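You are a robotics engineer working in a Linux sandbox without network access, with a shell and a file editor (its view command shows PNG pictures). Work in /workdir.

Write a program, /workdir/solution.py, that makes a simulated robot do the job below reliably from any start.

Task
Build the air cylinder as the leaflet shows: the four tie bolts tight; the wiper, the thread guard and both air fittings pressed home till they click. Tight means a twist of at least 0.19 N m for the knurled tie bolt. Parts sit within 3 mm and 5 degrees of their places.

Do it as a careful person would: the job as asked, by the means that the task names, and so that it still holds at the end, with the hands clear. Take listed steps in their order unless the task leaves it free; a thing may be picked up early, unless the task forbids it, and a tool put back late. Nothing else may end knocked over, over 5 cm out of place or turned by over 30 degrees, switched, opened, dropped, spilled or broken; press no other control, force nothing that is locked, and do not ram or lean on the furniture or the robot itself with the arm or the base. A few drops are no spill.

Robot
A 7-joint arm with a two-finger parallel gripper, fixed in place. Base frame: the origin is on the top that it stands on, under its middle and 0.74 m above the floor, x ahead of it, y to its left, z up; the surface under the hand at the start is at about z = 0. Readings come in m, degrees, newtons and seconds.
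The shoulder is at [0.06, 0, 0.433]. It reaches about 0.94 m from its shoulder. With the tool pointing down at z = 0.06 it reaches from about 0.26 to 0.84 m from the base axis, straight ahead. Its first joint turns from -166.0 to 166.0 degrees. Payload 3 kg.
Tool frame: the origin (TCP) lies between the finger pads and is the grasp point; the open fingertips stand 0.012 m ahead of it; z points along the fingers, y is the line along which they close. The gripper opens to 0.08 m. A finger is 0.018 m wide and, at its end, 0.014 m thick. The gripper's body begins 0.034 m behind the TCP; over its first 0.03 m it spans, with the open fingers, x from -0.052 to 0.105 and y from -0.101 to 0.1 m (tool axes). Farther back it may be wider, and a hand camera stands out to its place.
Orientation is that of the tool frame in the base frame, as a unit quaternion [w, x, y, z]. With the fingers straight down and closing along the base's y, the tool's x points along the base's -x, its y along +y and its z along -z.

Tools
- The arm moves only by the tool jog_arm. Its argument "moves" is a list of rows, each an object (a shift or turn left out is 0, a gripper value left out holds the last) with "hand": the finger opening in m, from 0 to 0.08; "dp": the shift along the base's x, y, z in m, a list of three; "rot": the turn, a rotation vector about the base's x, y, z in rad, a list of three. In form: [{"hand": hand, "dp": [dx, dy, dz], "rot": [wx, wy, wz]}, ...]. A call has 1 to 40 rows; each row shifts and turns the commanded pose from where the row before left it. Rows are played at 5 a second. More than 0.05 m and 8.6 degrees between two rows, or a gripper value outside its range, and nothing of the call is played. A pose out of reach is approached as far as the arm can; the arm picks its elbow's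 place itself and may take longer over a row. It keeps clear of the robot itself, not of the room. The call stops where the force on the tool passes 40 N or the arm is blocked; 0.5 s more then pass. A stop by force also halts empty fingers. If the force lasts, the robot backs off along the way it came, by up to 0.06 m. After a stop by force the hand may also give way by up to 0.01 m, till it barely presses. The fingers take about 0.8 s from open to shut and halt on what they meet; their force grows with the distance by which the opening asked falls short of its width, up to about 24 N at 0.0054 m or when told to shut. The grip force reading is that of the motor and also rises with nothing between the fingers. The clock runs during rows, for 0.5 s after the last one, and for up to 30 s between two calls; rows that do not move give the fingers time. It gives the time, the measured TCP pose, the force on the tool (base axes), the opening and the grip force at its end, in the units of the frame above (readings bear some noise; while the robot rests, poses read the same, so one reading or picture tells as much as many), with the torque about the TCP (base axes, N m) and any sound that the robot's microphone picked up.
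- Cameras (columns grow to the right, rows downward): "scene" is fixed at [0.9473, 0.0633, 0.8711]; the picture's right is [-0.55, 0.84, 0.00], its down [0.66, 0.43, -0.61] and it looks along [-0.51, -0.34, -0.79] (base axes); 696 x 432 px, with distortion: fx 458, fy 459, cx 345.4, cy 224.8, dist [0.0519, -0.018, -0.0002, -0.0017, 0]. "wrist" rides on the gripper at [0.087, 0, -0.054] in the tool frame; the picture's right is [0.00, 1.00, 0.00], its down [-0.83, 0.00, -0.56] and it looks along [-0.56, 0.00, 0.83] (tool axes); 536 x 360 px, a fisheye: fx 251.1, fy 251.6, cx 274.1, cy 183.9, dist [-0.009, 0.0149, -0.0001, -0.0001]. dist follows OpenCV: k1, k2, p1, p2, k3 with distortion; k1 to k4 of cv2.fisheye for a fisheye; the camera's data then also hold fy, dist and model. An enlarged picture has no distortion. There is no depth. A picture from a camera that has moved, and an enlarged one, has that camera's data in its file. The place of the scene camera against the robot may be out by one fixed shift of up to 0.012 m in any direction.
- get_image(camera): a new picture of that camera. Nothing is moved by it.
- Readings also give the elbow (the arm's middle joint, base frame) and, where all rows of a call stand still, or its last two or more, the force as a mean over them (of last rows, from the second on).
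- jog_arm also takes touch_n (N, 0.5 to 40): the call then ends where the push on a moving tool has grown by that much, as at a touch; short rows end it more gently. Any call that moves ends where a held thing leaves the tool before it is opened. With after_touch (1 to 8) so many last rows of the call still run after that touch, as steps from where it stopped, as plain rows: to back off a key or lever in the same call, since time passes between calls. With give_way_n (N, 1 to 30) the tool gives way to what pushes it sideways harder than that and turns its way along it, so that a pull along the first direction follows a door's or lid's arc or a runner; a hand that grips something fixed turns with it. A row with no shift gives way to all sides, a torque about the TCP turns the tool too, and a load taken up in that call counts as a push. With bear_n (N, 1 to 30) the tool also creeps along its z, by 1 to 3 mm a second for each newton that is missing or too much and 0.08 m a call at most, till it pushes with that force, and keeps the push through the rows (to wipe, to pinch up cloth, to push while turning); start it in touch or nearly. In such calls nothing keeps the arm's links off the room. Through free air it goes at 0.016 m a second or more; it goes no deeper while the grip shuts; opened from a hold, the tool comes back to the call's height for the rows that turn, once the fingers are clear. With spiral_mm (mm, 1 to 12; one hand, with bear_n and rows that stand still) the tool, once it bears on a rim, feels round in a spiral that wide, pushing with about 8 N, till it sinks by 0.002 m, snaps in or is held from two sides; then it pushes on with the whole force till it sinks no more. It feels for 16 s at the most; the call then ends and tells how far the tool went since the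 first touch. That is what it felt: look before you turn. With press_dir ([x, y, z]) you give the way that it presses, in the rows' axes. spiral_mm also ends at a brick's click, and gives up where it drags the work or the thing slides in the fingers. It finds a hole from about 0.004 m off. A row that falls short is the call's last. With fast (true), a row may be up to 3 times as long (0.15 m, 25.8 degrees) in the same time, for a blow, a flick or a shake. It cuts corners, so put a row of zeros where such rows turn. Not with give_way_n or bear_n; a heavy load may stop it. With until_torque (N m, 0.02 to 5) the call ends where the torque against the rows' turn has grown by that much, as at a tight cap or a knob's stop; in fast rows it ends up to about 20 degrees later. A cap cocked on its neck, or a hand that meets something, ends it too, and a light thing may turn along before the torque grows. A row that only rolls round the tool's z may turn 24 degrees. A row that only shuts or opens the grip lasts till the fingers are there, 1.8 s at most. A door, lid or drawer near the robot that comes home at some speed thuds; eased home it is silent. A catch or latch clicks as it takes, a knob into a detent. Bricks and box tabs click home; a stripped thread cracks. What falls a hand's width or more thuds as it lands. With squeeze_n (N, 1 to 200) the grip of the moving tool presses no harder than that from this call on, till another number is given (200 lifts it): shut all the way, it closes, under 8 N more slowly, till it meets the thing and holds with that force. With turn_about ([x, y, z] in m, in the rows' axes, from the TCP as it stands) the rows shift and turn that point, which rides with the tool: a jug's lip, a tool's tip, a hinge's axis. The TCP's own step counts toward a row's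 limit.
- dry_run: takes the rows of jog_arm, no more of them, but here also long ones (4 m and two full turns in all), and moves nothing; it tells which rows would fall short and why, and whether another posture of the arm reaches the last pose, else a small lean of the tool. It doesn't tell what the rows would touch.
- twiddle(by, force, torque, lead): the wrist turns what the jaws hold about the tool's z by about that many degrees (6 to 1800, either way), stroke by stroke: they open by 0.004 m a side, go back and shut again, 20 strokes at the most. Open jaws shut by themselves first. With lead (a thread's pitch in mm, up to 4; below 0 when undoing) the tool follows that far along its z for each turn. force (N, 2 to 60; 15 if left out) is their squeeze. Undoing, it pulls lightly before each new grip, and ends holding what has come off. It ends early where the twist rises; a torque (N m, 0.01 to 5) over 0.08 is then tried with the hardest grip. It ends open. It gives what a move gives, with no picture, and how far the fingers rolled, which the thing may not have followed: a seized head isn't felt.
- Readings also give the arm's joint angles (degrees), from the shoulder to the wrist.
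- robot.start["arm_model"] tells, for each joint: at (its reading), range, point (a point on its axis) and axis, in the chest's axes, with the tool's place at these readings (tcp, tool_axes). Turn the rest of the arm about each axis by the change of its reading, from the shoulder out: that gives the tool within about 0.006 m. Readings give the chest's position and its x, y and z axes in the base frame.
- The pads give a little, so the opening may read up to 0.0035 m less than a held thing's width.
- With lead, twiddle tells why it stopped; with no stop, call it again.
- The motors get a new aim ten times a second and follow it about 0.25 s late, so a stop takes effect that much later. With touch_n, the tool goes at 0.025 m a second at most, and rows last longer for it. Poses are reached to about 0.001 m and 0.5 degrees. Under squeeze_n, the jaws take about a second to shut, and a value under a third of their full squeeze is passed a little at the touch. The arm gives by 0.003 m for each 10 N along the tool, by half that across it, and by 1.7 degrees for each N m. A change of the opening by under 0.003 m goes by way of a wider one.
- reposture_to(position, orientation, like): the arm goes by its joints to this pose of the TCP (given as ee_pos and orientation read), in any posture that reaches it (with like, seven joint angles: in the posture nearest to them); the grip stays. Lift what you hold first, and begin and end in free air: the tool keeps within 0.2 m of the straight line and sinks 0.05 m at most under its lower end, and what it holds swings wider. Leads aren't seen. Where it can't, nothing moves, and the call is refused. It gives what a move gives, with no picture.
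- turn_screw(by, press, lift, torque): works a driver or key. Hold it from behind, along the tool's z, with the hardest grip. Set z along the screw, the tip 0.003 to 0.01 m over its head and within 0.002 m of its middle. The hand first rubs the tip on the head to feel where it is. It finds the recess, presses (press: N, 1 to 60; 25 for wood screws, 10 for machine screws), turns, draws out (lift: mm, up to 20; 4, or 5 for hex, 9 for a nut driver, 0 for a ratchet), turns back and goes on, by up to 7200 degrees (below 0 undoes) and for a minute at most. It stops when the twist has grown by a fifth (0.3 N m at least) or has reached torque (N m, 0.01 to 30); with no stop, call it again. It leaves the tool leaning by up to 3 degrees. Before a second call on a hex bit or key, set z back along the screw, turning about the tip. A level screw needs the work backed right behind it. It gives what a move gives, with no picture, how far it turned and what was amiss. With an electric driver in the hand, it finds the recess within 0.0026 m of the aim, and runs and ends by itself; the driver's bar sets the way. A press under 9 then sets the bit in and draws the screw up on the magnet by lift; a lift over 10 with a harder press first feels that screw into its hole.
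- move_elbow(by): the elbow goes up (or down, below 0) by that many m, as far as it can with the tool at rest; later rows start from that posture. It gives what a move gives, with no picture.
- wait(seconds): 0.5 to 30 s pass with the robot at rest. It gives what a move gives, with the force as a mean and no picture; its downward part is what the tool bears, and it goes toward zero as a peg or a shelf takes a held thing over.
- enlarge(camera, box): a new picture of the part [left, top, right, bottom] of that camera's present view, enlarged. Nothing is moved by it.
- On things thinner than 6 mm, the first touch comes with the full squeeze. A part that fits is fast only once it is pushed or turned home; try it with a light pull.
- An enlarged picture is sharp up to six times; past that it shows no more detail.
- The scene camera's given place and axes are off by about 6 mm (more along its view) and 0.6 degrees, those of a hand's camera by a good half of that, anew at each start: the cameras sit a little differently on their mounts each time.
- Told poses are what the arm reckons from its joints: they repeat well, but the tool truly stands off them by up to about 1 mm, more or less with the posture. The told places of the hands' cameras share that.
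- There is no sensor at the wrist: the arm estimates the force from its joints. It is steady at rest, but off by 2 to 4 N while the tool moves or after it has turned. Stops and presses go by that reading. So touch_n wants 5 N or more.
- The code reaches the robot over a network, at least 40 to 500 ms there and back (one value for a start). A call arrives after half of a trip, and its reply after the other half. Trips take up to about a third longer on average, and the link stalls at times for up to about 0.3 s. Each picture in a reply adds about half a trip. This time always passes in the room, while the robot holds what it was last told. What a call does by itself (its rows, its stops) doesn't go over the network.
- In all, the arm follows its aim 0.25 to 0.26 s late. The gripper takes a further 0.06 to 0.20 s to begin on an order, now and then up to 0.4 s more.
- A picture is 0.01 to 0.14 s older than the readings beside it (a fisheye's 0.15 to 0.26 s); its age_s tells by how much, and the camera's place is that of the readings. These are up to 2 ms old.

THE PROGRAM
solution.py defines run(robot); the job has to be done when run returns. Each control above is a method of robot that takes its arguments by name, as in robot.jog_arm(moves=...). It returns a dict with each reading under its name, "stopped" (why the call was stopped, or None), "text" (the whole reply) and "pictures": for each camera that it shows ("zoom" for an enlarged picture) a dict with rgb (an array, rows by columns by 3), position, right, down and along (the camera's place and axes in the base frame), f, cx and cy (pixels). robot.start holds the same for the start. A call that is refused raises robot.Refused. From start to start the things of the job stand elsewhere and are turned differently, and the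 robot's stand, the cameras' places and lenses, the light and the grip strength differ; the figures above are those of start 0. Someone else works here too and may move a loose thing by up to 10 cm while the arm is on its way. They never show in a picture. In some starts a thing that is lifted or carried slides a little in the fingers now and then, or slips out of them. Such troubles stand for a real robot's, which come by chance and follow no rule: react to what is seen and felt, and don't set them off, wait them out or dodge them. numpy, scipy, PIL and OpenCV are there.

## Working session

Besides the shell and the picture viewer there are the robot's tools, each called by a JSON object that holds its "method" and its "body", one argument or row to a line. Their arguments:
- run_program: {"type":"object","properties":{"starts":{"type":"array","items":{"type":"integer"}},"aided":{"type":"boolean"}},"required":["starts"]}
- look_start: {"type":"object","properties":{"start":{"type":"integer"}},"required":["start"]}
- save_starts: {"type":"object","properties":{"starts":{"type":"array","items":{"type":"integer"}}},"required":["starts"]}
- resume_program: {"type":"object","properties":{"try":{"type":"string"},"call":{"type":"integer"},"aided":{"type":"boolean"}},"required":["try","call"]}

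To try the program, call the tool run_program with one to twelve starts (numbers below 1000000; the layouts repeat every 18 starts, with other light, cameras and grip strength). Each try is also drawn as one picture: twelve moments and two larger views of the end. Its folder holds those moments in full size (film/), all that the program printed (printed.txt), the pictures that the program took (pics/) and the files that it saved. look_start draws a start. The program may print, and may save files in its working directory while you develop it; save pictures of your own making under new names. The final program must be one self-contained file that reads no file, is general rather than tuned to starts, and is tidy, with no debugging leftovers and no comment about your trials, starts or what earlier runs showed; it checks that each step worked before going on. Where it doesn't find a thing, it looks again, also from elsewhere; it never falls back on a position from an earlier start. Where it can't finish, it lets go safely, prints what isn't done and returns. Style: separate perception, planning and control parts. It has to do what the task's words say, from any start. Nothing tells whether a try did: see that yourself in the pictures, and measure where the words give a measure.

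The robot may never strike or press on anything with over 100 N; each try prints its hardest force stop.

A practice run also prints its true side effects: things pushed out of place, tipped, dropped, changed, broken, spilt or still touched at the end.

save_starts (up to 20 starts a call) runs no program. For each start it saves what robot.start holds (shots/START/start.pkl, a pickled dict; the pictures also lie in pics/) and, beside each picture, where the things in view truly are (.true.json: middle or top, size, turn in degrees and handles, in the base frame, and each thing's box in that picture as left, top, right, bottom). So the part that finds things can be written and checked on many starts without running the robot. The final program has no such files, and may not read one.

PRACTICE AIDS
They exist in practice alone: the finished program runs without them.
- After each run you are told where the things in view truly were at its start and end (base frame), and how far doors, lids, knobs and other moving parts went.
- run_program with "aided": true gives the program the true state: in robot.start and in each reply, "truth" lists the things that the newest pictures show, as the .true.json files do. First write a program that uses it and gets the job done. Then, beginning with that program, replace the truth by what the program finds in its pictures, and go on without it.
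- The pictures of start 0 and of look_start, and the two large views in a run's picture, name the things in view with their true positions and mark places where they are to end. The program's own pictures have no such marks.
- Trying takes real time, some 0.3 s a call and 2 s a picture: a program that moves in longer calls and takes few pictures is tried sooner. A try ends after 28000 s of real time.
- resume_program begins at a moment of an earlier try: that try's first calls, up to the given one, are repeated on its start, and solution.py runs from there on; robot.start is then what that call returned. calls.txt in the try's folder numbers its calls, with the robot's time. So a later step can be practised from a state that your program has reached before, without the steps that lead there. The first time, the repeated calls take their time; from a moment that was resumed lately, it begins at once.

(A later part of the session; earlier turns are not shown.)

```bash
        dbg('pinpoint', point / MM, [(round(tilt(fit.pose)), round(float(fit.support), 2), round(fit.evidence)) for fit in fits])
        if best.support > FAIR_FIT:
            thing.pose, thing.support = best.pose, best.support

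    def approach(self, step, thing, stances):
        """Brings the open hand close before the thing, ready for one of the stances that grip it,
        and looks whether anything has been moved. Returns the pose at which to grip."""
        space, beside = self.space(), self.space(thing)
        way = self.set_out(space, filter(None, (standoff(space, beside, thing, stance) for stance in stances)))
        if not way:
            thing.support = 0.0
            raise Setback("it is out of the hand's reach")
        before = [part.pose for part in self.bench.parts]
        self.bench.notice(self.look(thing.middle, 0.2))
        if not thing.support or any(has_moved(pose, part.pose) for pose, part in zip(before, self.bench.parts)):
            raise Setback("something has been moved")
        self.follow(way)
        fit = self.bench.fit(self.look(thing.middle, thing.kind.shape.reach + 0.008), thing, thing.pose, 0.005)
        dbg('close look', fit.support, (fit.pose - thing.pose)[:3, 3] / MM, tilt(fit.pose), 'pitch', tool_pitch(self.arm.aim))
        if fit.support < 0.4:
            thing.support = 0.0
            self.spoilt.append(self.target)
            raise Setback("it is not where it was seen")
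        aim = self.arm.aim
        planned, grasp = (grasp_pose(step, pose, tool_yaw(aim), tool_pitch(aim)) for pose in (thing.pose, fit.pose))
        thing.pose = fit.pose
        self.arm.move(shifted(grasp, 0.8 * (aim - planned)[:3, 3]))
        return grasp

    def grip(self, step, thing, grasp):
        """Grips the thing and lifts it free."""
        arm = self.arm
        thing.support = 0.0
        arm.move(grasp, touch_n=8)
        arm.shut_hand()
        if not -4.5 < arm.opening / MM - step.width < 1.5:
            arm.open_hand(opening_for(step))
            raise Setback("the fingers did not close on it")
        hold = inverse(arm.pose) @ thing.pose
        hold[1, 3] -= apply(hold, (0, 0, np.mean(step.grip) * MM))[1]
        self.held, self.hold = thing, thing.kind.handier(hold)
        depth = BLOCK.shape.height - thing.kind.level if thing.kind.sunk else 0.0
        arm.move(raised(arm.aim, depth + 0.008), 0.06)
        if thing.astray:
            self.withdraw()
            self.measure_hold(swivel=96)

    def measure_hold(self, swivel=18):
        """Looks how the part sits between the fingers."""
        shape = self.held.kind.shape
        view = self.look(apply(self.arm.pose @ self.hold, shape.middle), shape.reach * (1 + swivel / 180))
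        fit = fit_held(view, shape, self.hold, self.bench.bodies(self.held), swivel)
        pose = fit_thread(view, fit.pose) if self.held.kind is BOLT else fit.pose
        dbg('hold', fit.support, *([(inverse(view.tool) @ pose - self.hold)[:3, 3] / MM, pitch_of(inverse(view.tool) @ pose)] if pose is not None else ['NO THREAD']))
        if fit.support > 0.4 and pose is not None:
            self.hold, self.held.pose = inverse(view.tool) @ pose, pose

    def let_go(self):
        self.arm.open_hand(min(self.arm.opening + 0.007, 0.08))
        self.lose()

    def lose(self):
        """Notes that the part has left the hand, and has yet to be seen again."""
        self.held.pose, self.held.support, self.held.astray = self.arm.pose @ self.hold, 0.0, True
        self.held = None

    def set_down(self):
        """Puts the held part down on a free patch of the table."""
        space = self.space()
        spot = free_spot(space, self.bench.base.pose, self.arm.pose[:3, 3])
        stances = set_downs(space, self.held.kind, self.hold, spot, self.arm.joints)
        if not self.go_to(space, filter(None, (space.stance(raised(low.pose, 0.015), low.joints) for low in stances))):
            raise Setback("there is no way to put it down")
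        self.arm.lower(raised(self.arm.aim, -0.018), [0.003])
        dbg('set down', spot / MM, tilt(self.arm.pose @ self.hold))
        self.let_go()


E
cat > src/m_job.py <<'E'
# ======================================================================================
# The job
# ======================================================================================

class Job(Handler):
    """The steps of the leaflet, each checked and, where it went wrong, tried again."""

    ATTEMPTS = 12
    NUDGES = np.array([(0, 0, 0), (0, 0, 0), (1.2, 0, 0), (-1.2, 0, 0), (0, 1.2, 0), (0, -1.2, 0)]) * MM
    TIGHT, TORQUE = 0.19, 0.25

    def seat_of(self, step, mate=None):
        mate = self.bench.thing(step.mate).pose if mate is None else mate
        return mate @ frame(turn("z", step.yaw), np.array(step.seat) * MM)

    def hover_of(self, step):
        """The height over its seat from which a part is lowered."""
        rod = self.bench.thing(ROD)
        if not rod.loose and step.seat[:2] == (0, 0):
            return rod.pose[2, 3] + ROD.shape.height + 0.014 - self.seat_of(step)[2, 3]
        return (step.gates[0] + step.headroom) * MM

    def hovers(self, step, thing, hold):
        """Stances from which a part that is held like that can be lowered into its place."""
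        space = Space(self.arm.kinematics, self.bench.bodies(thing), step.width * MM + 0.006)
        lowest = (step.release + step.slack / 2) * MM
        for stance in placings(space, step.kind, raised(self.seat_of(step), lowest), hold, self.arm.joints):
            hover = space.stance(raised(stance.pose, self.hover_of(step) - lowest), stance.joints)
            if hover and space.hand_gap(hover.pose) > min(space.hand_gap(stance.pose) - 0.5 * MM, 0):
                yield hover

    def sight_seat(self, step):
        """The seat as it appears from the arm's present posture."""
        mate = self.bench.thing(step.mate)
        view = self.look(mate.middle, mate.kind.shape.reach)
        freedom = freedom_of((0.001, 0.001, 0.0005), (0, 0, 0.5 if mate.kind.symmetry else 0))
        fit = refine([view], mate.kind.shape, mate.pose, freedom, self.bench.bodies(mate), windows=(4, 3, 2, 1.5, 1))
        dbg('mate', fit.support, fit.share, (fit.pose - mate.pose)[:3, 3] / MM, wrap(heading(fit.pose) - heading(mate.pose)))
        return self.seat_of(step, fit.pose if fit.support > FAIR_FIT else None)

    def fetch(self, step, thing):
        """Picks the part up, if possible so that it can be put in without a new grip."""
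        if not thing.support:
            self.seek(thing)
        self.ready_hand(step)
        verdicts = {}

        def suits(stance):
            hold = step.kind.handier(inverse(stance.pose) @ thing.pose)
            key = round(pitch_of(hold)), round(tool_yaw(stance.pose)) * bool(step.kind.symmetry)
            if key not in verdicts:
                verdicts[key] = any(self.hovers(step, thing, hold))
            return verdicts[key]

        stances = favouring(grasps(self.space(thing), step, thing.pose, self.arm.joints), suits)
        self.grip(step, thing, self.approach(step, thing, stances))

    def insert(self, step, thing):
        """Lowers the held part into its place; where it catches, lifts it and aims anew."""
        arm, hover = self.arm, self.hover_of(step)
        for nudge in self.NUDGES:
            self.measure_hold()
            seat = self.sight_seat(step)
            if not thing.kind.symmetry:
                seat = frame(aligning(thing.pose[:3, 2], UP) @ thing.pose[:3, :3], seat[:3, 3])
            goal = shifted(seat @ inverse(self.hold), turn("z", tool_yaw(arm.aim)) @ nudge)
            arm.move(raised(goal, hover - 0.004), 0.05)
            if self.sink(step, goal):
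                return
            dbg('CAUGHT')
            arm.move(raised(goal, hover), 0.04)
        raise Hindered("it did not go in")

    def sink(self, step, goal):
        """Lowers the hand toward goal. Tells whether the part got deep enough and, if it should, clicked."""
        arm, clicks, bottom = self.arm, self.arm.clicks, (step.release or -4) * MM

        def is_deep():
            dbg('down', (arm.pose - goal)[:3, 3] / MM)
            return (arm.pose - goal)[2, 3] < (step.gates[-1] - 3 if step.clicks else step.release + step.slack) * MM

        for _ in range(len(step.gates) + 1):
            arm.lower(raised(goal, bottom), np.array([*step.gates, step.release]) * MM - bottom)
            if is_deep() or arm.press(0.008, 13):
                break
        if not is_deep():
            return False
        for force in (12, 20, 30) if step.clicks else ():
            arm.press(0.012, force)
            dbg('pressed', force, (arm.pose - goal)[:3, 3] / MM, arm.clicks - clicks)
            if arm.clicks > clicks:
                break
        return arm.clicks > clicks or not step.clicks

    def inspect(self, step, thing, proud=0.0, reach=0.005):
        """Looks for a part on the axis of its seat, within reach of standing that proud.
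        Returns how far it does stand proud, or None if it is not seen there."""
        seat, shape, others = self.seat_of(step), thing.kind.shape, self.bench.bodies(thing)
        expected, top = raised(seat, proud), min(shape.height, 0.05)
        view = self.look(apply(expected, (*shape.middle[:2], shape.height - top / 2)), np.hypot(shape.radius, top / 2) + reach + 0.003)
        freedom = freedom_of((0.0002, 0.0002, 0.003), (0, 0, 1 if thing.kind.symmetry else 0))
        guess = slide(view, shape, expected, reach, np.array([UP, view.tool[:3, 1] * MM / reach]), others)
        fit = refine([view], shape, guess.pose, freedom, others, prior=expected)
        dbg('seated', fit.support, fit.share, (fit.pose - seat)[:3, 3] / MM, fit.pose[2, 3] / MM, wrap(heading(fit.pose) - heading(seat)))
        if fit.support < (0.3 if thing.kind is BOLT else 0.4):
            return None
        thing.pose, thing.support = fit.pose, fit.support
        return (fit.pose - seat)[2, 3]

    def is_seated(self, step, thing):
        """Looks from where the hand is and, in doubt, from two more sides."""
        proud = self.inspect(step, thing)
        for yaws in (range(0, 180, 30), range(180, 360, 30)):
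            if (proud is None or proud > 2.5 * MM) and self.visit(apply(self.seat_of(step), thing.kind.shape.middle), 0.2, yaws=yaws):
                proud = self.inspect(step, thing, 0.008, 0.012)
        return proud is not None and proud <= 2.5 * MM

    def tamp(self, step):
        """Pats a part that was dropped into the base's pocket with the fingertips, so that it falls flat."""
        arm, spot = self.arm, apply(self.bench.base.pose, (0, 0, BASE.shape.height + PAD[:, 2].max()))
        self.withdraw()
        arm.open_hand(2 * (step.kind.face[0] - 7) * MM)
        yaw, space = tool_yaw(arm.aim), self.space(self.bench.thing(step.kind))
        for aside in (90, 0):
            poses = [(tool_pose(spot + 0.025 * UP, yaw + aside + half_turn), 0) for half_turn in (0, 180)]
            if self.go_to(space, best_stances(space, poses, arm.joints)):
                arm.lower(raised(arm.aim, -0.026), [0.001, 0.006])

    def fit_part(self, step, thing):
        """One attempt to bring a part into its place."""
        if not self.held:
            self.fetch(step, thing)
        if len(self.spoilt) % 3 == 2 or not self.go_to(self.space(), self.hovers(step, thing, self.hold)):
            self.set_down()
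            raise Hindered("it needs a new grip")
        clicks = self.arm.clicks
        try:
            self.insert(step, thing)
            self.let_go()
        except Slipped:
            self.lose()
            self.arm.open_hand(0.02)
        if not self.is_seated(step, thing):
            if step.kind not in (STOP, SEAL):
                raise Setback("it does not sit in its place")
            self.tamp(step)
            if not self.is_seated(step, thing):
                raise Setback("it does not lie flat in its place")
        if step.clicks and self.arm.clicks == clicks:
            raise Setback("it has not clicked")
        thing.pose, thing.loose = at_height(thing.pose, self.seat_of(step)[2, 3]), False

    def turn_bolt(self, step, bolt, upto):
        """Turns a bolt on till it has run upto mm down its thread, or till it is tight.
        Returns the twist at which it stopped, or 0."""
        arm, twist = self.arm, 0.0
        self.ready_hand(step)
        space, beside = self.space(), self.space(bolt)
        if not self.go_to(space, filter(None, (standoff(space, beside, bolt, at) for at in grasps(beside, step, bolt.pose, arm.joints)))):
            raise Setback("a bolt is out of the hand's reach")
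        seat = self.sight_seat(step)
        left = (upto - bolt.run) / BOLT_PITCH * 360
        while not twist and left > 10:
            arm.move(grasp_pose(step, raised(seat, -BOLT_SINK * bolt.run * MM), tool_yaw(arm.aim), 0), touch_n=8)
            rolled, twist = arm.screw(min(left, 1800), self.TORQUE)
            left, bolt.run = left - max(rolled, 30), min(bolt.run + rolled / 360 * BOLT_PITCH, BOLT_TRAVEL)
            bolt.pose = raised(seat, -BOLT_SINK * bolt.run * MM)
            dbg('turned', rolled, bolt.run, twist)
        return twist

    def tighten(self):
        """Brings two opposite bolts down together, so that the head stays level, then the other two;
        and since each bolt eases its neighbours, goes round once more."""
        bolts = [(step, thing) for step, thing in zip(STEPS, self.bench.parts) if step.kind is BOLT]
        for (step, bolt), short in zip(bolts, (0.3, 0.1)):
            self.turn_bolt(step, bolt, BOLT_TRAVEL - short)
        for step, bolt in bolts + bolts:
            self.persist("tightening a tie bolt", self.tighten_bolt, step, bolt)

    def tighten_bolt(self, step, bolt):
        if self.turn_bolt(step, bolt, BOLT_TRAVEL + 0.3) < self.TIGHT:
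            raise Setback("it is not tight yet")

    def prepare(self):
        self.find_base()
        self.calibrate()
        self.find_leaflet()
        for view in self.overviews():
            self.bench.notice(view, 0.8)

    def persist(self, name, action, *arguments):
        """Repeats an action till it goes through without a setback."""
        self.spoilt = []
        for attempt in range(1, self.ATTEMPTS + 1):
            try:
                return action(*arguments)
            except Setback as setback:
                dbg('SETBACK', setback)
                print(f"{name}: {setback}")
                if isinstance(setback, Hindered):
                    self.spoilt.append(self.target)
                if self.held and not self.arm.gripping:
                    self.lose()
                self.bench.settle()
                if attempt == self.ATTEMPTS:
                    raise

    def do(self, index):
        step, thing = STEPS[index], self.bench.parts[index]
        if step.kind is BUSH:
            self.tighten()
            dbg('=====', 'bush proper')
        self.persist(thing.kind.name, self.fit_part, step, thing)

    def run(self):
        self.persist("looking round", self.prepare)
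        for index in range(len(STEPS)):
            self.do(index)
        self.withdraw()


def run(robot):
    Job(robot).run()
E
python3 - <<'E'
import sys; sys.path.insert(0,'/workdir/dev')
from ed import *
sub('k_arm.py','''class Arm:''','''class Slipped(Setback):
    """The held part has left the hand."""


class Arm:''')
sub('k_arm.py','raise Setback("it slipped','raise Slipped("it slipped')
sub('f_bench.py','''otherwise than it was laid out
''','''otherwise than it was laid out
    run: float = 0.0  # how far (mm) a bolt has been turned down its thread
''')
sub('f_bench.py','''    def set_base(self, pose):''','''    def settle(self):
        """Things that have gone astray and are not yet found are taken to have fallen straight down."""
        for thing in self.parts:
            if thing.astray and not thing.support and thing.pose is not None:
                thing.pose = raised(thing.pose, -apply(thing.pose, thing.kind.shape.cloud)[:, 2].min())

    def set_base(self, pose):''')
sub('c_parts.py','BOLT_PITCH = 1.0\n','BOLT_PITCH = 1.0\nBOLT_SINK = 0.95\n')
sub('/workdir/dev/mock.py',"lib.fit_thread=lambda v,p: p\n",'''lib.fit_thread=lambda v,p: p
def _seek(j,t):
    if t.astray:
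        sh=t.kind.shape; rest=min(sh.rests,key=lambda r:abs(tilt(r)-tilt(t.pose)))
        t.pose=frame(turn('z',heading(t.pose) if t.kind.symmetry else np.degrees(np.arctan2(t.pose[1,2],t.pose[0,2]))),t.middle*(1,1,0))@rest
    t.support=.8
Handler.seek=_seek
''')
sub('/workdir/dev/mock.py',"def twiddle(s,by,torque,lead): s.w=.0377;","def twiddle(s,by,torque,lead): s.w=.0377; s.step=STEPS[12];")
sub('/workdir/dev/dbg.py',"things=[(t.pose,t.support,t.loose) for t in j.bench.things],","things=[(t.pose,t.support,t.loose) for t in j.bench.things],more=[(t.astray,t.run) for t in j.bench.things],")
sub('/workdir/dev/dbg.py',"    j.bench.table_colour=S['colour']\n","    j.bench.table_colour=S['colour']; j.spoilt=[]; j.target=np.eye(4)\n    for t,m in zip(j.bench.things,S.get('more',())): t.astray,t.run=m\n")
E
cd dev; python3 -c "
from lib import *
print(len(STAND.shape.cloud),[(s.kind.name,[round(tilt(r)) for r in s.kind.shape.rests]) for s in STEPS[:9]+STEPS[12:16]])"
(OMP_NUM_THREADS=1 timeout 560 python3 mock.py 6 2 4 5 0 > /tmp/m1.txt 2>&1 & OMP_NUM_THREADS=1 timeout 560 python3 mock.py 10 13 8 1 14 > /tmp/m2.txt 2>&1; wait); cat /tmp/m1.txt /tmp/m2.txt | uniq -c
```

```text
5129 [('yellow end stop', [0, 90, 180]), ('barrel seal', [0, 180]), ('piston rod', [0, 98]), ('sensor ring', [0, 90, 180]), ('stroke spacer', [0, 90, 180]), ('bumper ring', [0, 90, 180]), ('cylinder barrel', [0, 90, 180]), ('cylinder head', [0, 90, 180]), ('tie bolt', [86, 180]), ('bronze rod bush', [0, 78, 180]), ('rod wiper', [0, 90, 180]), ('red thread guard', [0, 90, 180]), ('yellow air fitting', [0, 90, 180])]
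      2 UNREACHABLE bronze rod bush [0.296  0.146  0.1745]
      1 6 0 0 0 10 10 10 -52 -10 0 10 18 0 10 10 10 10 -69 calls 332 cpu 76
```

```bash
cd /workdir && ls -la . src dev && wc -l src/*.py && cat src/a_head.py src/b_shapes.py
```

```text
.:
total 112
drwxr-xr-x  8 agent agent  4096 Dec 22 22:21 .
drwxr-xr-x 22 root  root   4096 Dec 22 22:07 ..
drwxr-xr-x  3 agent agent  4096 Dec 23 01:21 dev
drwxr-xr-x  2 agent agent  4096 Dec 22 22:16 pics
drwxr-xr-x 41 agent agent  4096 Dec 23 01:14 runs
drwxr-xr-x 20 agent agent  4096 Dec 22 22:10 shots
-rw-r--r--  1 agent agent 78990 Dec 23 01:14 solution.py
drwxr-xr-x  2 agent agent  4096 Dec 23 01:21 src
drwxr-xr-x  3 agent agent  4096 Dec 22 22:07 start0

dev:
total 356
drwxr-xr-x 3 agent agent   4096 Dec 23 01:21 .
drwxr-xr-x 8 agent agent   4096 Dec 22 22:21 ..
-rw-r--r-- 1 agent agent   3233 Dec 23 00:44 aik.py
-rw-r--r-- 1 agent agent   2746 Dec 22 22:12 base.py
-rw-r--r-- 1 agent agent    694 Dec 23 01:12 by.py
-rw-r--r-- 1 agent agent   1158 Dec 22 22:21 c1.py
-rw-r--r-- 1 agent agent    359 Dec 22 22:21 c2.py
-rw-r--r-- 1 agent agent   1881 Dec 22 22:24 c3.py
-rw-r--r-- 1 agent agent   1174 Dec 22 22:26 c4.py
-rw-r--r-- 1 agent agent   3309 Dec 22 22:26 c5.py
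-rw-r--r-- 1 agent agent   1609 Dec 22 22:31 c6.py
-rw-r--r-- 1 agent agent    803 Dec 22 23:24 c7.py
-rw-r--r-- 1 agent agent    741 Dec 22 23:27 c8.py
-rw-r--r-- 1 agent agent    932 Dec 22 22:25 cal.pkl
-rw-r--r-- 1 agent agent   3693 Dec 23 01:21 dbg.py
-rw-r--r-- 1 agent agent    392 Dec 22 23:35 ed.py
-rw-r--r-- 1 agent agent    510 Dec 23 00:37 g1.py
-rw-r--r-- 1 agent agent   1708 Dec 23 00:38 g2.py
-rw-r--r-- 1 agent agent   1259 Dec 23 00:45 g3.py
-rw-r--r-- 1 agent agent    968 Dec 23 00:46 g4.py
-rw-r--r-- 1 agent agent    434 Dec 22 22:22 k1.py
-rw-r--r-- 1 agent agent   1300 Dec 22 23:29 lay.py
-rw-r--r-- 1 agent agent   1154 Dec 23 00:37 lay2.py
-rw-r--r-- 1 agent agent  53213 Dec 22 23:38 layouts.pkl
-rwxr-xr-x 1 agent agent    465 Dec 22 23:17 lg.sh
-rw-r--r-- 1 agent agent   3097 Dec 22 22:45 lib.py
-rwxr-xr-x 1 agent agent    117 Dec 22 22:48 mk.sh
-rw-r--r-- 1 agent agent   3123 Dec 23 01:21 mock.py
-rw-r--r-- 1 agent agent    618 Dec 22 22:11 mont.py
-rw-r--r-- 1 agent agent    856 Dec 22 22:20 orth.py
-rw-r--r-- 1 agent agent    475 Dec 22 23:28 p1.py
-rw-r--r-- 1 agent agent   1508 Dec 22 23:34 p2.py
-rw-r--r-- 1 agent agent    560 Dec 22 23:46 p3.py
-rw-r--r-- 1 agent agent   1845 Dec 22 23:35 p4.py
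-rw-r--r-- 1 agent agent    809 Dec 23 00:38 pole.py
-rw-r--r-- 1 agent agent    639 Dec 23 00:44 pr.py
-rw-r--r-- 1 agent agent    631 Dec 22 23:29 res.py
-rw-r--r-- 1 agent agent   1851 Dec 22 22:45 s1.py
-rw-r--r-- 1 agent agent    703 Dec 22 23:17 show.py
-rw-r--r-- 1 agent agent 113355 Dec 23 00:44 snaps.pkl
drwxr-xr-x 2 agent agent   4096 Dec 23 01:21 src_011
-rwxr-xr-x 1 agent agent    199 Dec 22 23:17 sum.sh
-rw-r--r-- 1 agent agent   1734 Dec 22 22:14 t1.py
-rw-r--r-- 1 agent agent   1425 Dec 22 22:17 t2.py
-rw-r--r-- 1 agent agent   2358 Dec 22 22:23 t3.py
-rw-r--r-- 1 agent agent   2014 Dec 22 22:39 t4.py
-rw-r--r-- 1 agent agent   1713 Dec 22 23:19 t5.py
-rw-r--r-- 1 agent agent    460 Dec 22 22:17 util.py
-rw-r--r-- 1 agent agent   1440 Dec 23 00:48 x_bolt.py
-rw-r--r-- 1 agent agent   1506 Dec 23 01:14 x_probe.py

src:
total 112
drwxr-xr-x 2 agent agent  4096 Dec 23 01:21 .
drwxr-xr-x 8 agent agent  4096 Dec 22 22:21 ..
-rw-r--r-- 1 agent agent  2857 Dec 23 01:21 a_head.py
-rw-r--r-- 1 agent agent  8723 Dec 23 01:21 b_shapes.py
-rw-r--r-- 1 agent agent  6659 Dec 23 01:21 c_parts.py
-rw-r--r-- 1 agent agent  7818 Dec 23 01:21 d_view.py
-rw-r--r-- 1 agent agent  7749 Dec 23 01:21 e_search.py
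-rw-r--r-- 1 agent agent 10942 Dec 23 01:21 f_bench.py
-rw-r--r-- 1 agent agent  3192 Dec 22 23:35 g_kin.py
-rw-r--r-- 1 agent agent  7664 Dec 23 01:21 h_plan.py
-rw-r--r-- 1 agent agent  5161 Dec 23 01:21 i_grasp.py
-rw-r--r-- 1 agent agent  5645 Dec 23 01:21 k_arm.py
-rw-r--r-- 1 agent agent 11149 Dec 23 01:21 l_handler.py
-rw-r--r-- 1 agent agent 11077 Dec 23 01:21 m_job.py
  106 src/a_head.py
  177 src/b_shapes.py
  111 src/c_parts.py
  157 src/d_view.py
  134 src/e_search.py
  202 src/f_bench.py
   69 src/g_kin.py
  148 src/h_plan.py
  102 src/i_grasp.py
  120 src/k_arm.py
  230 src/l_handler.py
  223 src/m_job.py
 1779 total
"""Builds the air cylinder of the leaflet with a 7-joint arm, a parallel gripper and a wrist camera.

The file has five parts: geometry helpers, the models of the parts, perception, planning and
control, and at the end the job itself. Poses are 4 x 4 matrices in the robot's base frame.
Lengths are in metres and angles in degrees, but the drawings of the parts are in millimetres.
"""
import itertools
import re
from dataclasses import dataclass
from functools import cached_property

import cv2
import numpy as np
from scipy import ndimage, optimize
from scipy.spatial.transform import Rotation

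# ======================================================================================
# Geometry
# ======================================================================================

MM = 1e-3
UP = np.array([0.0, 0.0, 1.0])


def unit(v):
    v = np.asarray(v, float)
    return v / np.maximum(np.linalg.norm(v, axis=-1, keepdims=True), 1e-12)


def norm(v):
    return float(np.linalg.norm(v))


def wrap(angle):
    return (angle + 180.0) % 360.0 - 180.0


def frame(axes=None, origin=(0.0, 0.0, 0.0)):
    pose = np.eye(4)
    if axes is not None:
        pose[:3, :3] = axes
    pose[:3, 3] = origin
    return pose


def turn(axis, angle):
    """The rotation matrix for a turn about 'x', 'y' or 'z'."""
    c, s = np.cos(np.radians(angle)), np.sin(np.radians(angle))
    i, j = {"x": (1, 2), "y": (2, 0), "z": (0, 1)}[axis]
    axes = np.eye(3)
    axes[i, i], axes[i, j], axes[j, i], axes[j, j] = c, -s, s, c
    return axes


def from_rotvec(vector):
    return cv2.Rodrigues(np.asarray(vector, float))[0]


def to_rotvec(axes):
    return Rotation.from_matrix(axes).as_rotvec()


def inverse(pose):
    return frame(pose[:3, :3].T, -pose[:3, :3].T @ pose[:3, 3])


def apply(pose, points):
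    return np.asarray(points, float) @ pose[:3, :3].T + pose[:3, 3]


def shifted(pose, shift):
    return frame(pose[:3, :3], pose[:3, 3] + shift)


def raised(pose, height):
    return shifted(pose, height * UP)


def at_height(pose, z):
    return raised(pose, z - pose[2, 3])


def nudged(pose, change, pivot=(0.0, 0.0, 0.0)):
    """The pose shifted by change[:3] and turned by change[3:] about its own point pivot."""
    rotation, centre = from_rotvec(change[3:]), apply(pose, pivot)
    return frame(rotation @ pose[:3, :3], centre + rotation @ (pose[:3, 3] - centre) + change[:3])


def heading(pose):
    return float(np.degrees(np.arctan2(pose[1, 0], pose[0, 0])))


def tilt(pose):
    return float(np.degrees(np.arccos(np.clip(pose[2, 2], -1.0, 1.0))))


def angle_between(a, b):
    return float(np.degrees(norm(to_rotvec(a[:3, :3] @ b[:3, :3].T))))


def aligning(a, b):
    """The smallest rotation that takes the direction a to b."""
    axis = np.cross(a, b)
    return from_rotvec(unit(axis) * np.arctan2(norm(axis), np.dot(a, b)))


# ======================================================================================
# Models: the shapes of the things on the bench
# ======================================================================================

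class Area:
    """A polygon (mm) with a quick test for points that lie well inside it."""

    def __init__(self, corners):
        corners = np.asarray(corners, float)
        self.cell = max(0.05, np.sqrt(np.prod(np.ptp(corners, axis=0))) / 1000)
        self.origin = corners.min(0) - 3 * self.cell
        cells = (corners - self.origin) / self.cell
        mask = np.zeros(cells.max(0).astype(int)[::-1] + 5, np.uint8)
        cv2.fillPoly(mask, [np.round(cells).astype(np.int32)], 1)
        self.mask = cv2.erode(mask, np.ones((5, 5), np.uint8)) > 0

    def contains(self, a, b):
        rows, cols = self.mask.shape
        col = np.clip((a - self.origin[0]) / self.cell + 0.5, 0, cols - 1).astype(np.int32)
        row = np.clip((b - self.origin[1]) / self.cell + 0.5, 0, rows - 1).astype(np.int32)
        return self.mask[row, col]


def line_samples(a, b, spacing):
    """Rows of point and tangent along a straight edge."""
    a, b = np.asarray(a, float), np.asarray(b, float)
    count = int(round(norm(b - a) / spacing))
    steps = (np.arange(count)[:, None] + 0.5) / max(count, 1)
    return np.c_[a + steps * (b - a), np.tile(unit(b - a), (count, 1))]


class Lathe:
    """A solid of revolution about an upright axis, given by its outline of (radius, height)."""

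    def __init__(self, outline, centre=(0.0, 0.0)):
        self.outline = np.array(outline, float)
        self.centre = np.array([*centre, 0.0])
        self.area = Area([(r if r > 0 else -1.0, z) for r, z in outline])

    def contains(self, points):
        radius = np.hypot(points[..., 0] - self.centre[0], points[..., 1] - self.centre[1])
        return self.area.contains(radius, points[..., 2])

    def edges(self, spacing, eye=None):
        """Its circles and, when an eye is given, its flanks as seen from there."""
        rows = []
        for r, z in self.outline[self.outline[:, 0] > 0]:
            a = np.linspace(0, 2 * np.pi, max(12, int(2 * np.pi * r / spacing)), endpoint=False)
            rows.append(np.c_[r * np.cos(a), r * np.sin(a), z + 0 * a, -np.sin(a), np.cos(a), 0 * a])
        if eye is not None:
            x, y, height = eye - self.centre
            for (r0, z0), (r1, z1) in zip(self.outline[:-1], self.outline[1:]):
                if z1 - z0 < spacing / 2 or min(r0, r1) <= 0:
                    continue
                cosine = (r0 + (r1 - r0) * (height - z0) / (z1 - z0)) / max(np.hypot(x, y), 1e-6)
                for side in (-1, 1) if abs(cosine) < 1 else ():
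                    a = np.arctan2(y, x) + side * np.arccos(cosine)
                    c, s = np.cos(a), np.sin(a)
                    rows.append(line_samples((r0 * c, r0 * s, z0), (r1 * c, r1 * s, z1), spacing))
        return np.vstack(rows) + np.r_[self.centre, 0, 0, 0]


class Prism:
    """An upright prism over a polygon."""

    def __init__(self, corners, bottom, top):
        self.corners, self.bottom, self.top = np.array(corners, float), bottom, top
        self.area = Area(corners)

    def contains(self, points):
        level = (points[..., 2] > self.bottom + 0.1) & (points[..., 2] < self.top - 0.1)
        return level & self.area.contains(points[..., 0], points[..., 1])

    def edges(self, spacing, eye=None):
        rows = []
        for a, b in zip(self.corners, np.roll(self.corners, -1, axis=0)):
            rows += [line_samples((*a, z), (*b, z), spacing) for z in (self.bottom, self.top)]
            rows.append(line_samples((*a, self.bottom), (*a, self.top), spacing))
        return np.vstack(rows)


class Shape:
    """Solids less bores; tells which of its edges an eye can see."""

    SIGHT_STEPS = np.r_[0.3 * 1.35 ** np.arange(10), np.arange(6.0, 60.0, 2.0), np.arange(60.0, 190.0, 3.0)]

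    def __init__(self, *solids, bores=(), grain=None):
        self.solids, self.bores, self.grain = solids, bores, grain
        corners = np.vstack([solid.edges(2.0)[:, :3] for solid in solids])
        self.low, self.high = corners.min(0), corners.max(0)
        self.middle = (self.low + self.high) / 2 * MM
        self.reach = float(np.linalg.norm(corners * MM - self.middle, axis=1).max())
        self.radius = float(np.hypot(corners[:, 0], corners[:, 1]).max()) * MM
        self.height = float(self.high[2]) * MM
        self.steps = self.SIGHT_STEPS[self.SIGHT_STEPS < 2 * self.reach / MM]

    def contains(self, points):
        near = np.all((points > self.low) & (points < self.high), axis=-1)
        chosen = points[near]
        inside = np.any([solid.contains(chosen) for solid in self.solids], axis=0)
        for bore in self.bores:
            inside[inside] = ~bore.contains(chosen[inside])
        near[near] = inside
        return near

    def flipped(self, pose):
        """The pose turned end for end."""
        return pose @ frame(turn("x", 180), (0, 0, self.height))

    @cached_property
    def cloud(self):
        """Points (m) that stand for the shape in tests for clearance."""
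        spacing = self.grain or max(5.0, self.reach / MM / 14)
        steps = [np.linspace(a + 0.3, b - 0.3, int((b - a) / spacing) // 2 * 2 + 3) for a, b in zip(self.low, self.high)]
        grid = np.stack(np.meshgrid(*steps), -1)
        inside = self.contains(grid)
        skin = grid[inside & ~ndimage.binary_erosion(inside)]
        return np.vstack([skin, *(solid.edges(spacing)[:, :3] for solid in self.solids)]) * MM

    @cached_property
    def rests(self):
        """The poses in which it can lie on level ground, with its middle over the origin."""
        heights = np.array([-((self.cloud - self.cloud.mean(0)) @ turn("y", angle)[2]).min() for angle in range(181)])
        stable = np.flatnonzero(heights == ndimage.minimum_filter1d(heights, 21, mode="mirror"))
        poses = [frame(turn("y", angle)) @ frame(None, -self.middle) for angle in stable]
        return [raised(pose, -apply(pose, self.cloud)[:, 2].min()) for pose in poses]

    def rims(self, height):
        """Rows of point (mm) and tangent along the level edges near that height (m)."""
        rows = np.vstack([part.edges(self.radius / MM / 10) for part in (*self.solids, *self.bores)])
        rows = rows[(np.abs(rows[:, 2] - height / MM + 0.8) < 0.9) & (rows[:, 5] == 0)]
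        return rows[np.linspace(0, len(rows) - 1, 71).astype(int)]

    def visible_edges(self, eye, spacing):
        """Points and tangents of the edges seen from eye, and which of them are outlines."""
        eye, spacing = eye / MM, spacing / MM
        rows = [solid.edges(spacing, eye) for solid in self.solids]
        for bore in self.bores:
            rims = bore.edges(spacing)
            rows.append(rims[rims[:, 2] < bore.outline[:, 1].max()])
        rows = np.vstack(rows)
        sight = unit(eye - rows[:, :3])
        seen = ~self.contains(rows[:, None, :3] + sight[:, None] * self.steps[:, None]).any(1)
        rows, sight = rows[seen], sight[seen]
        outline = ~self.contains(rows[:, None, :3] - sight[:, None] * self.steps[:7, None]).any(1)
        return rows[:, :3] * MM, rows[:, 3:], outline

    def hides(self, eye, points):
        """Which of the points lie behind this shape as seen from eye (all in its own frame)."""
        sight = unit(eye - points)
        closest = np.einsum("ij,ij->i", self.middle - points, sight)
        hidden = np.linalg.norm(points + sight * closest[:, None] - self.middle, axis=1) < self.reach
        along = closest[hidden, None] + np.arange(-self.reach, self.reach, 1.5 * MM)
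        probes = points[hidden, None] + sight[hidden, None] * along[..., None]
        between = (along > 0) & (along < np.linalg.norm(eye - points[hidden], axis=1, keepdims=True))
        hidden[hidden] = (self.contains(probes / MM) & between).any(1)
        return hidden


def box(x0, x1, y0, y1, bottom, top):
    return Prism([(x0, y0), (x1, y0), (x1, y1), (x0, y1)], bottom, top)


def tube(outer, inner, height, bevel):
    """A ring with bevelled rims, or a disc if inner is 0."""
    outside = [(outer - bevel, 0), (outer, bevel), (outer, height - bevel), (outer - bevel, height)]
    if not inner:
        return Lathe([(0, 0), *outside, (0, height)])
    return Lathe([(inner + bevel, 0), *outside, (inner + bevel, height), (inner, height - bevel), (inner, bevel)])


def drilling(centre, radius, bevel, top, bottom):
    """A countersunk hole into a face at the height top."""
    rim = radius + bevel
    return Lathe([(0, bottom), (radius, bottom), (radius, top - bevel), (rim, top), (rim, top + 1), (0, top + 1)], centre)
```

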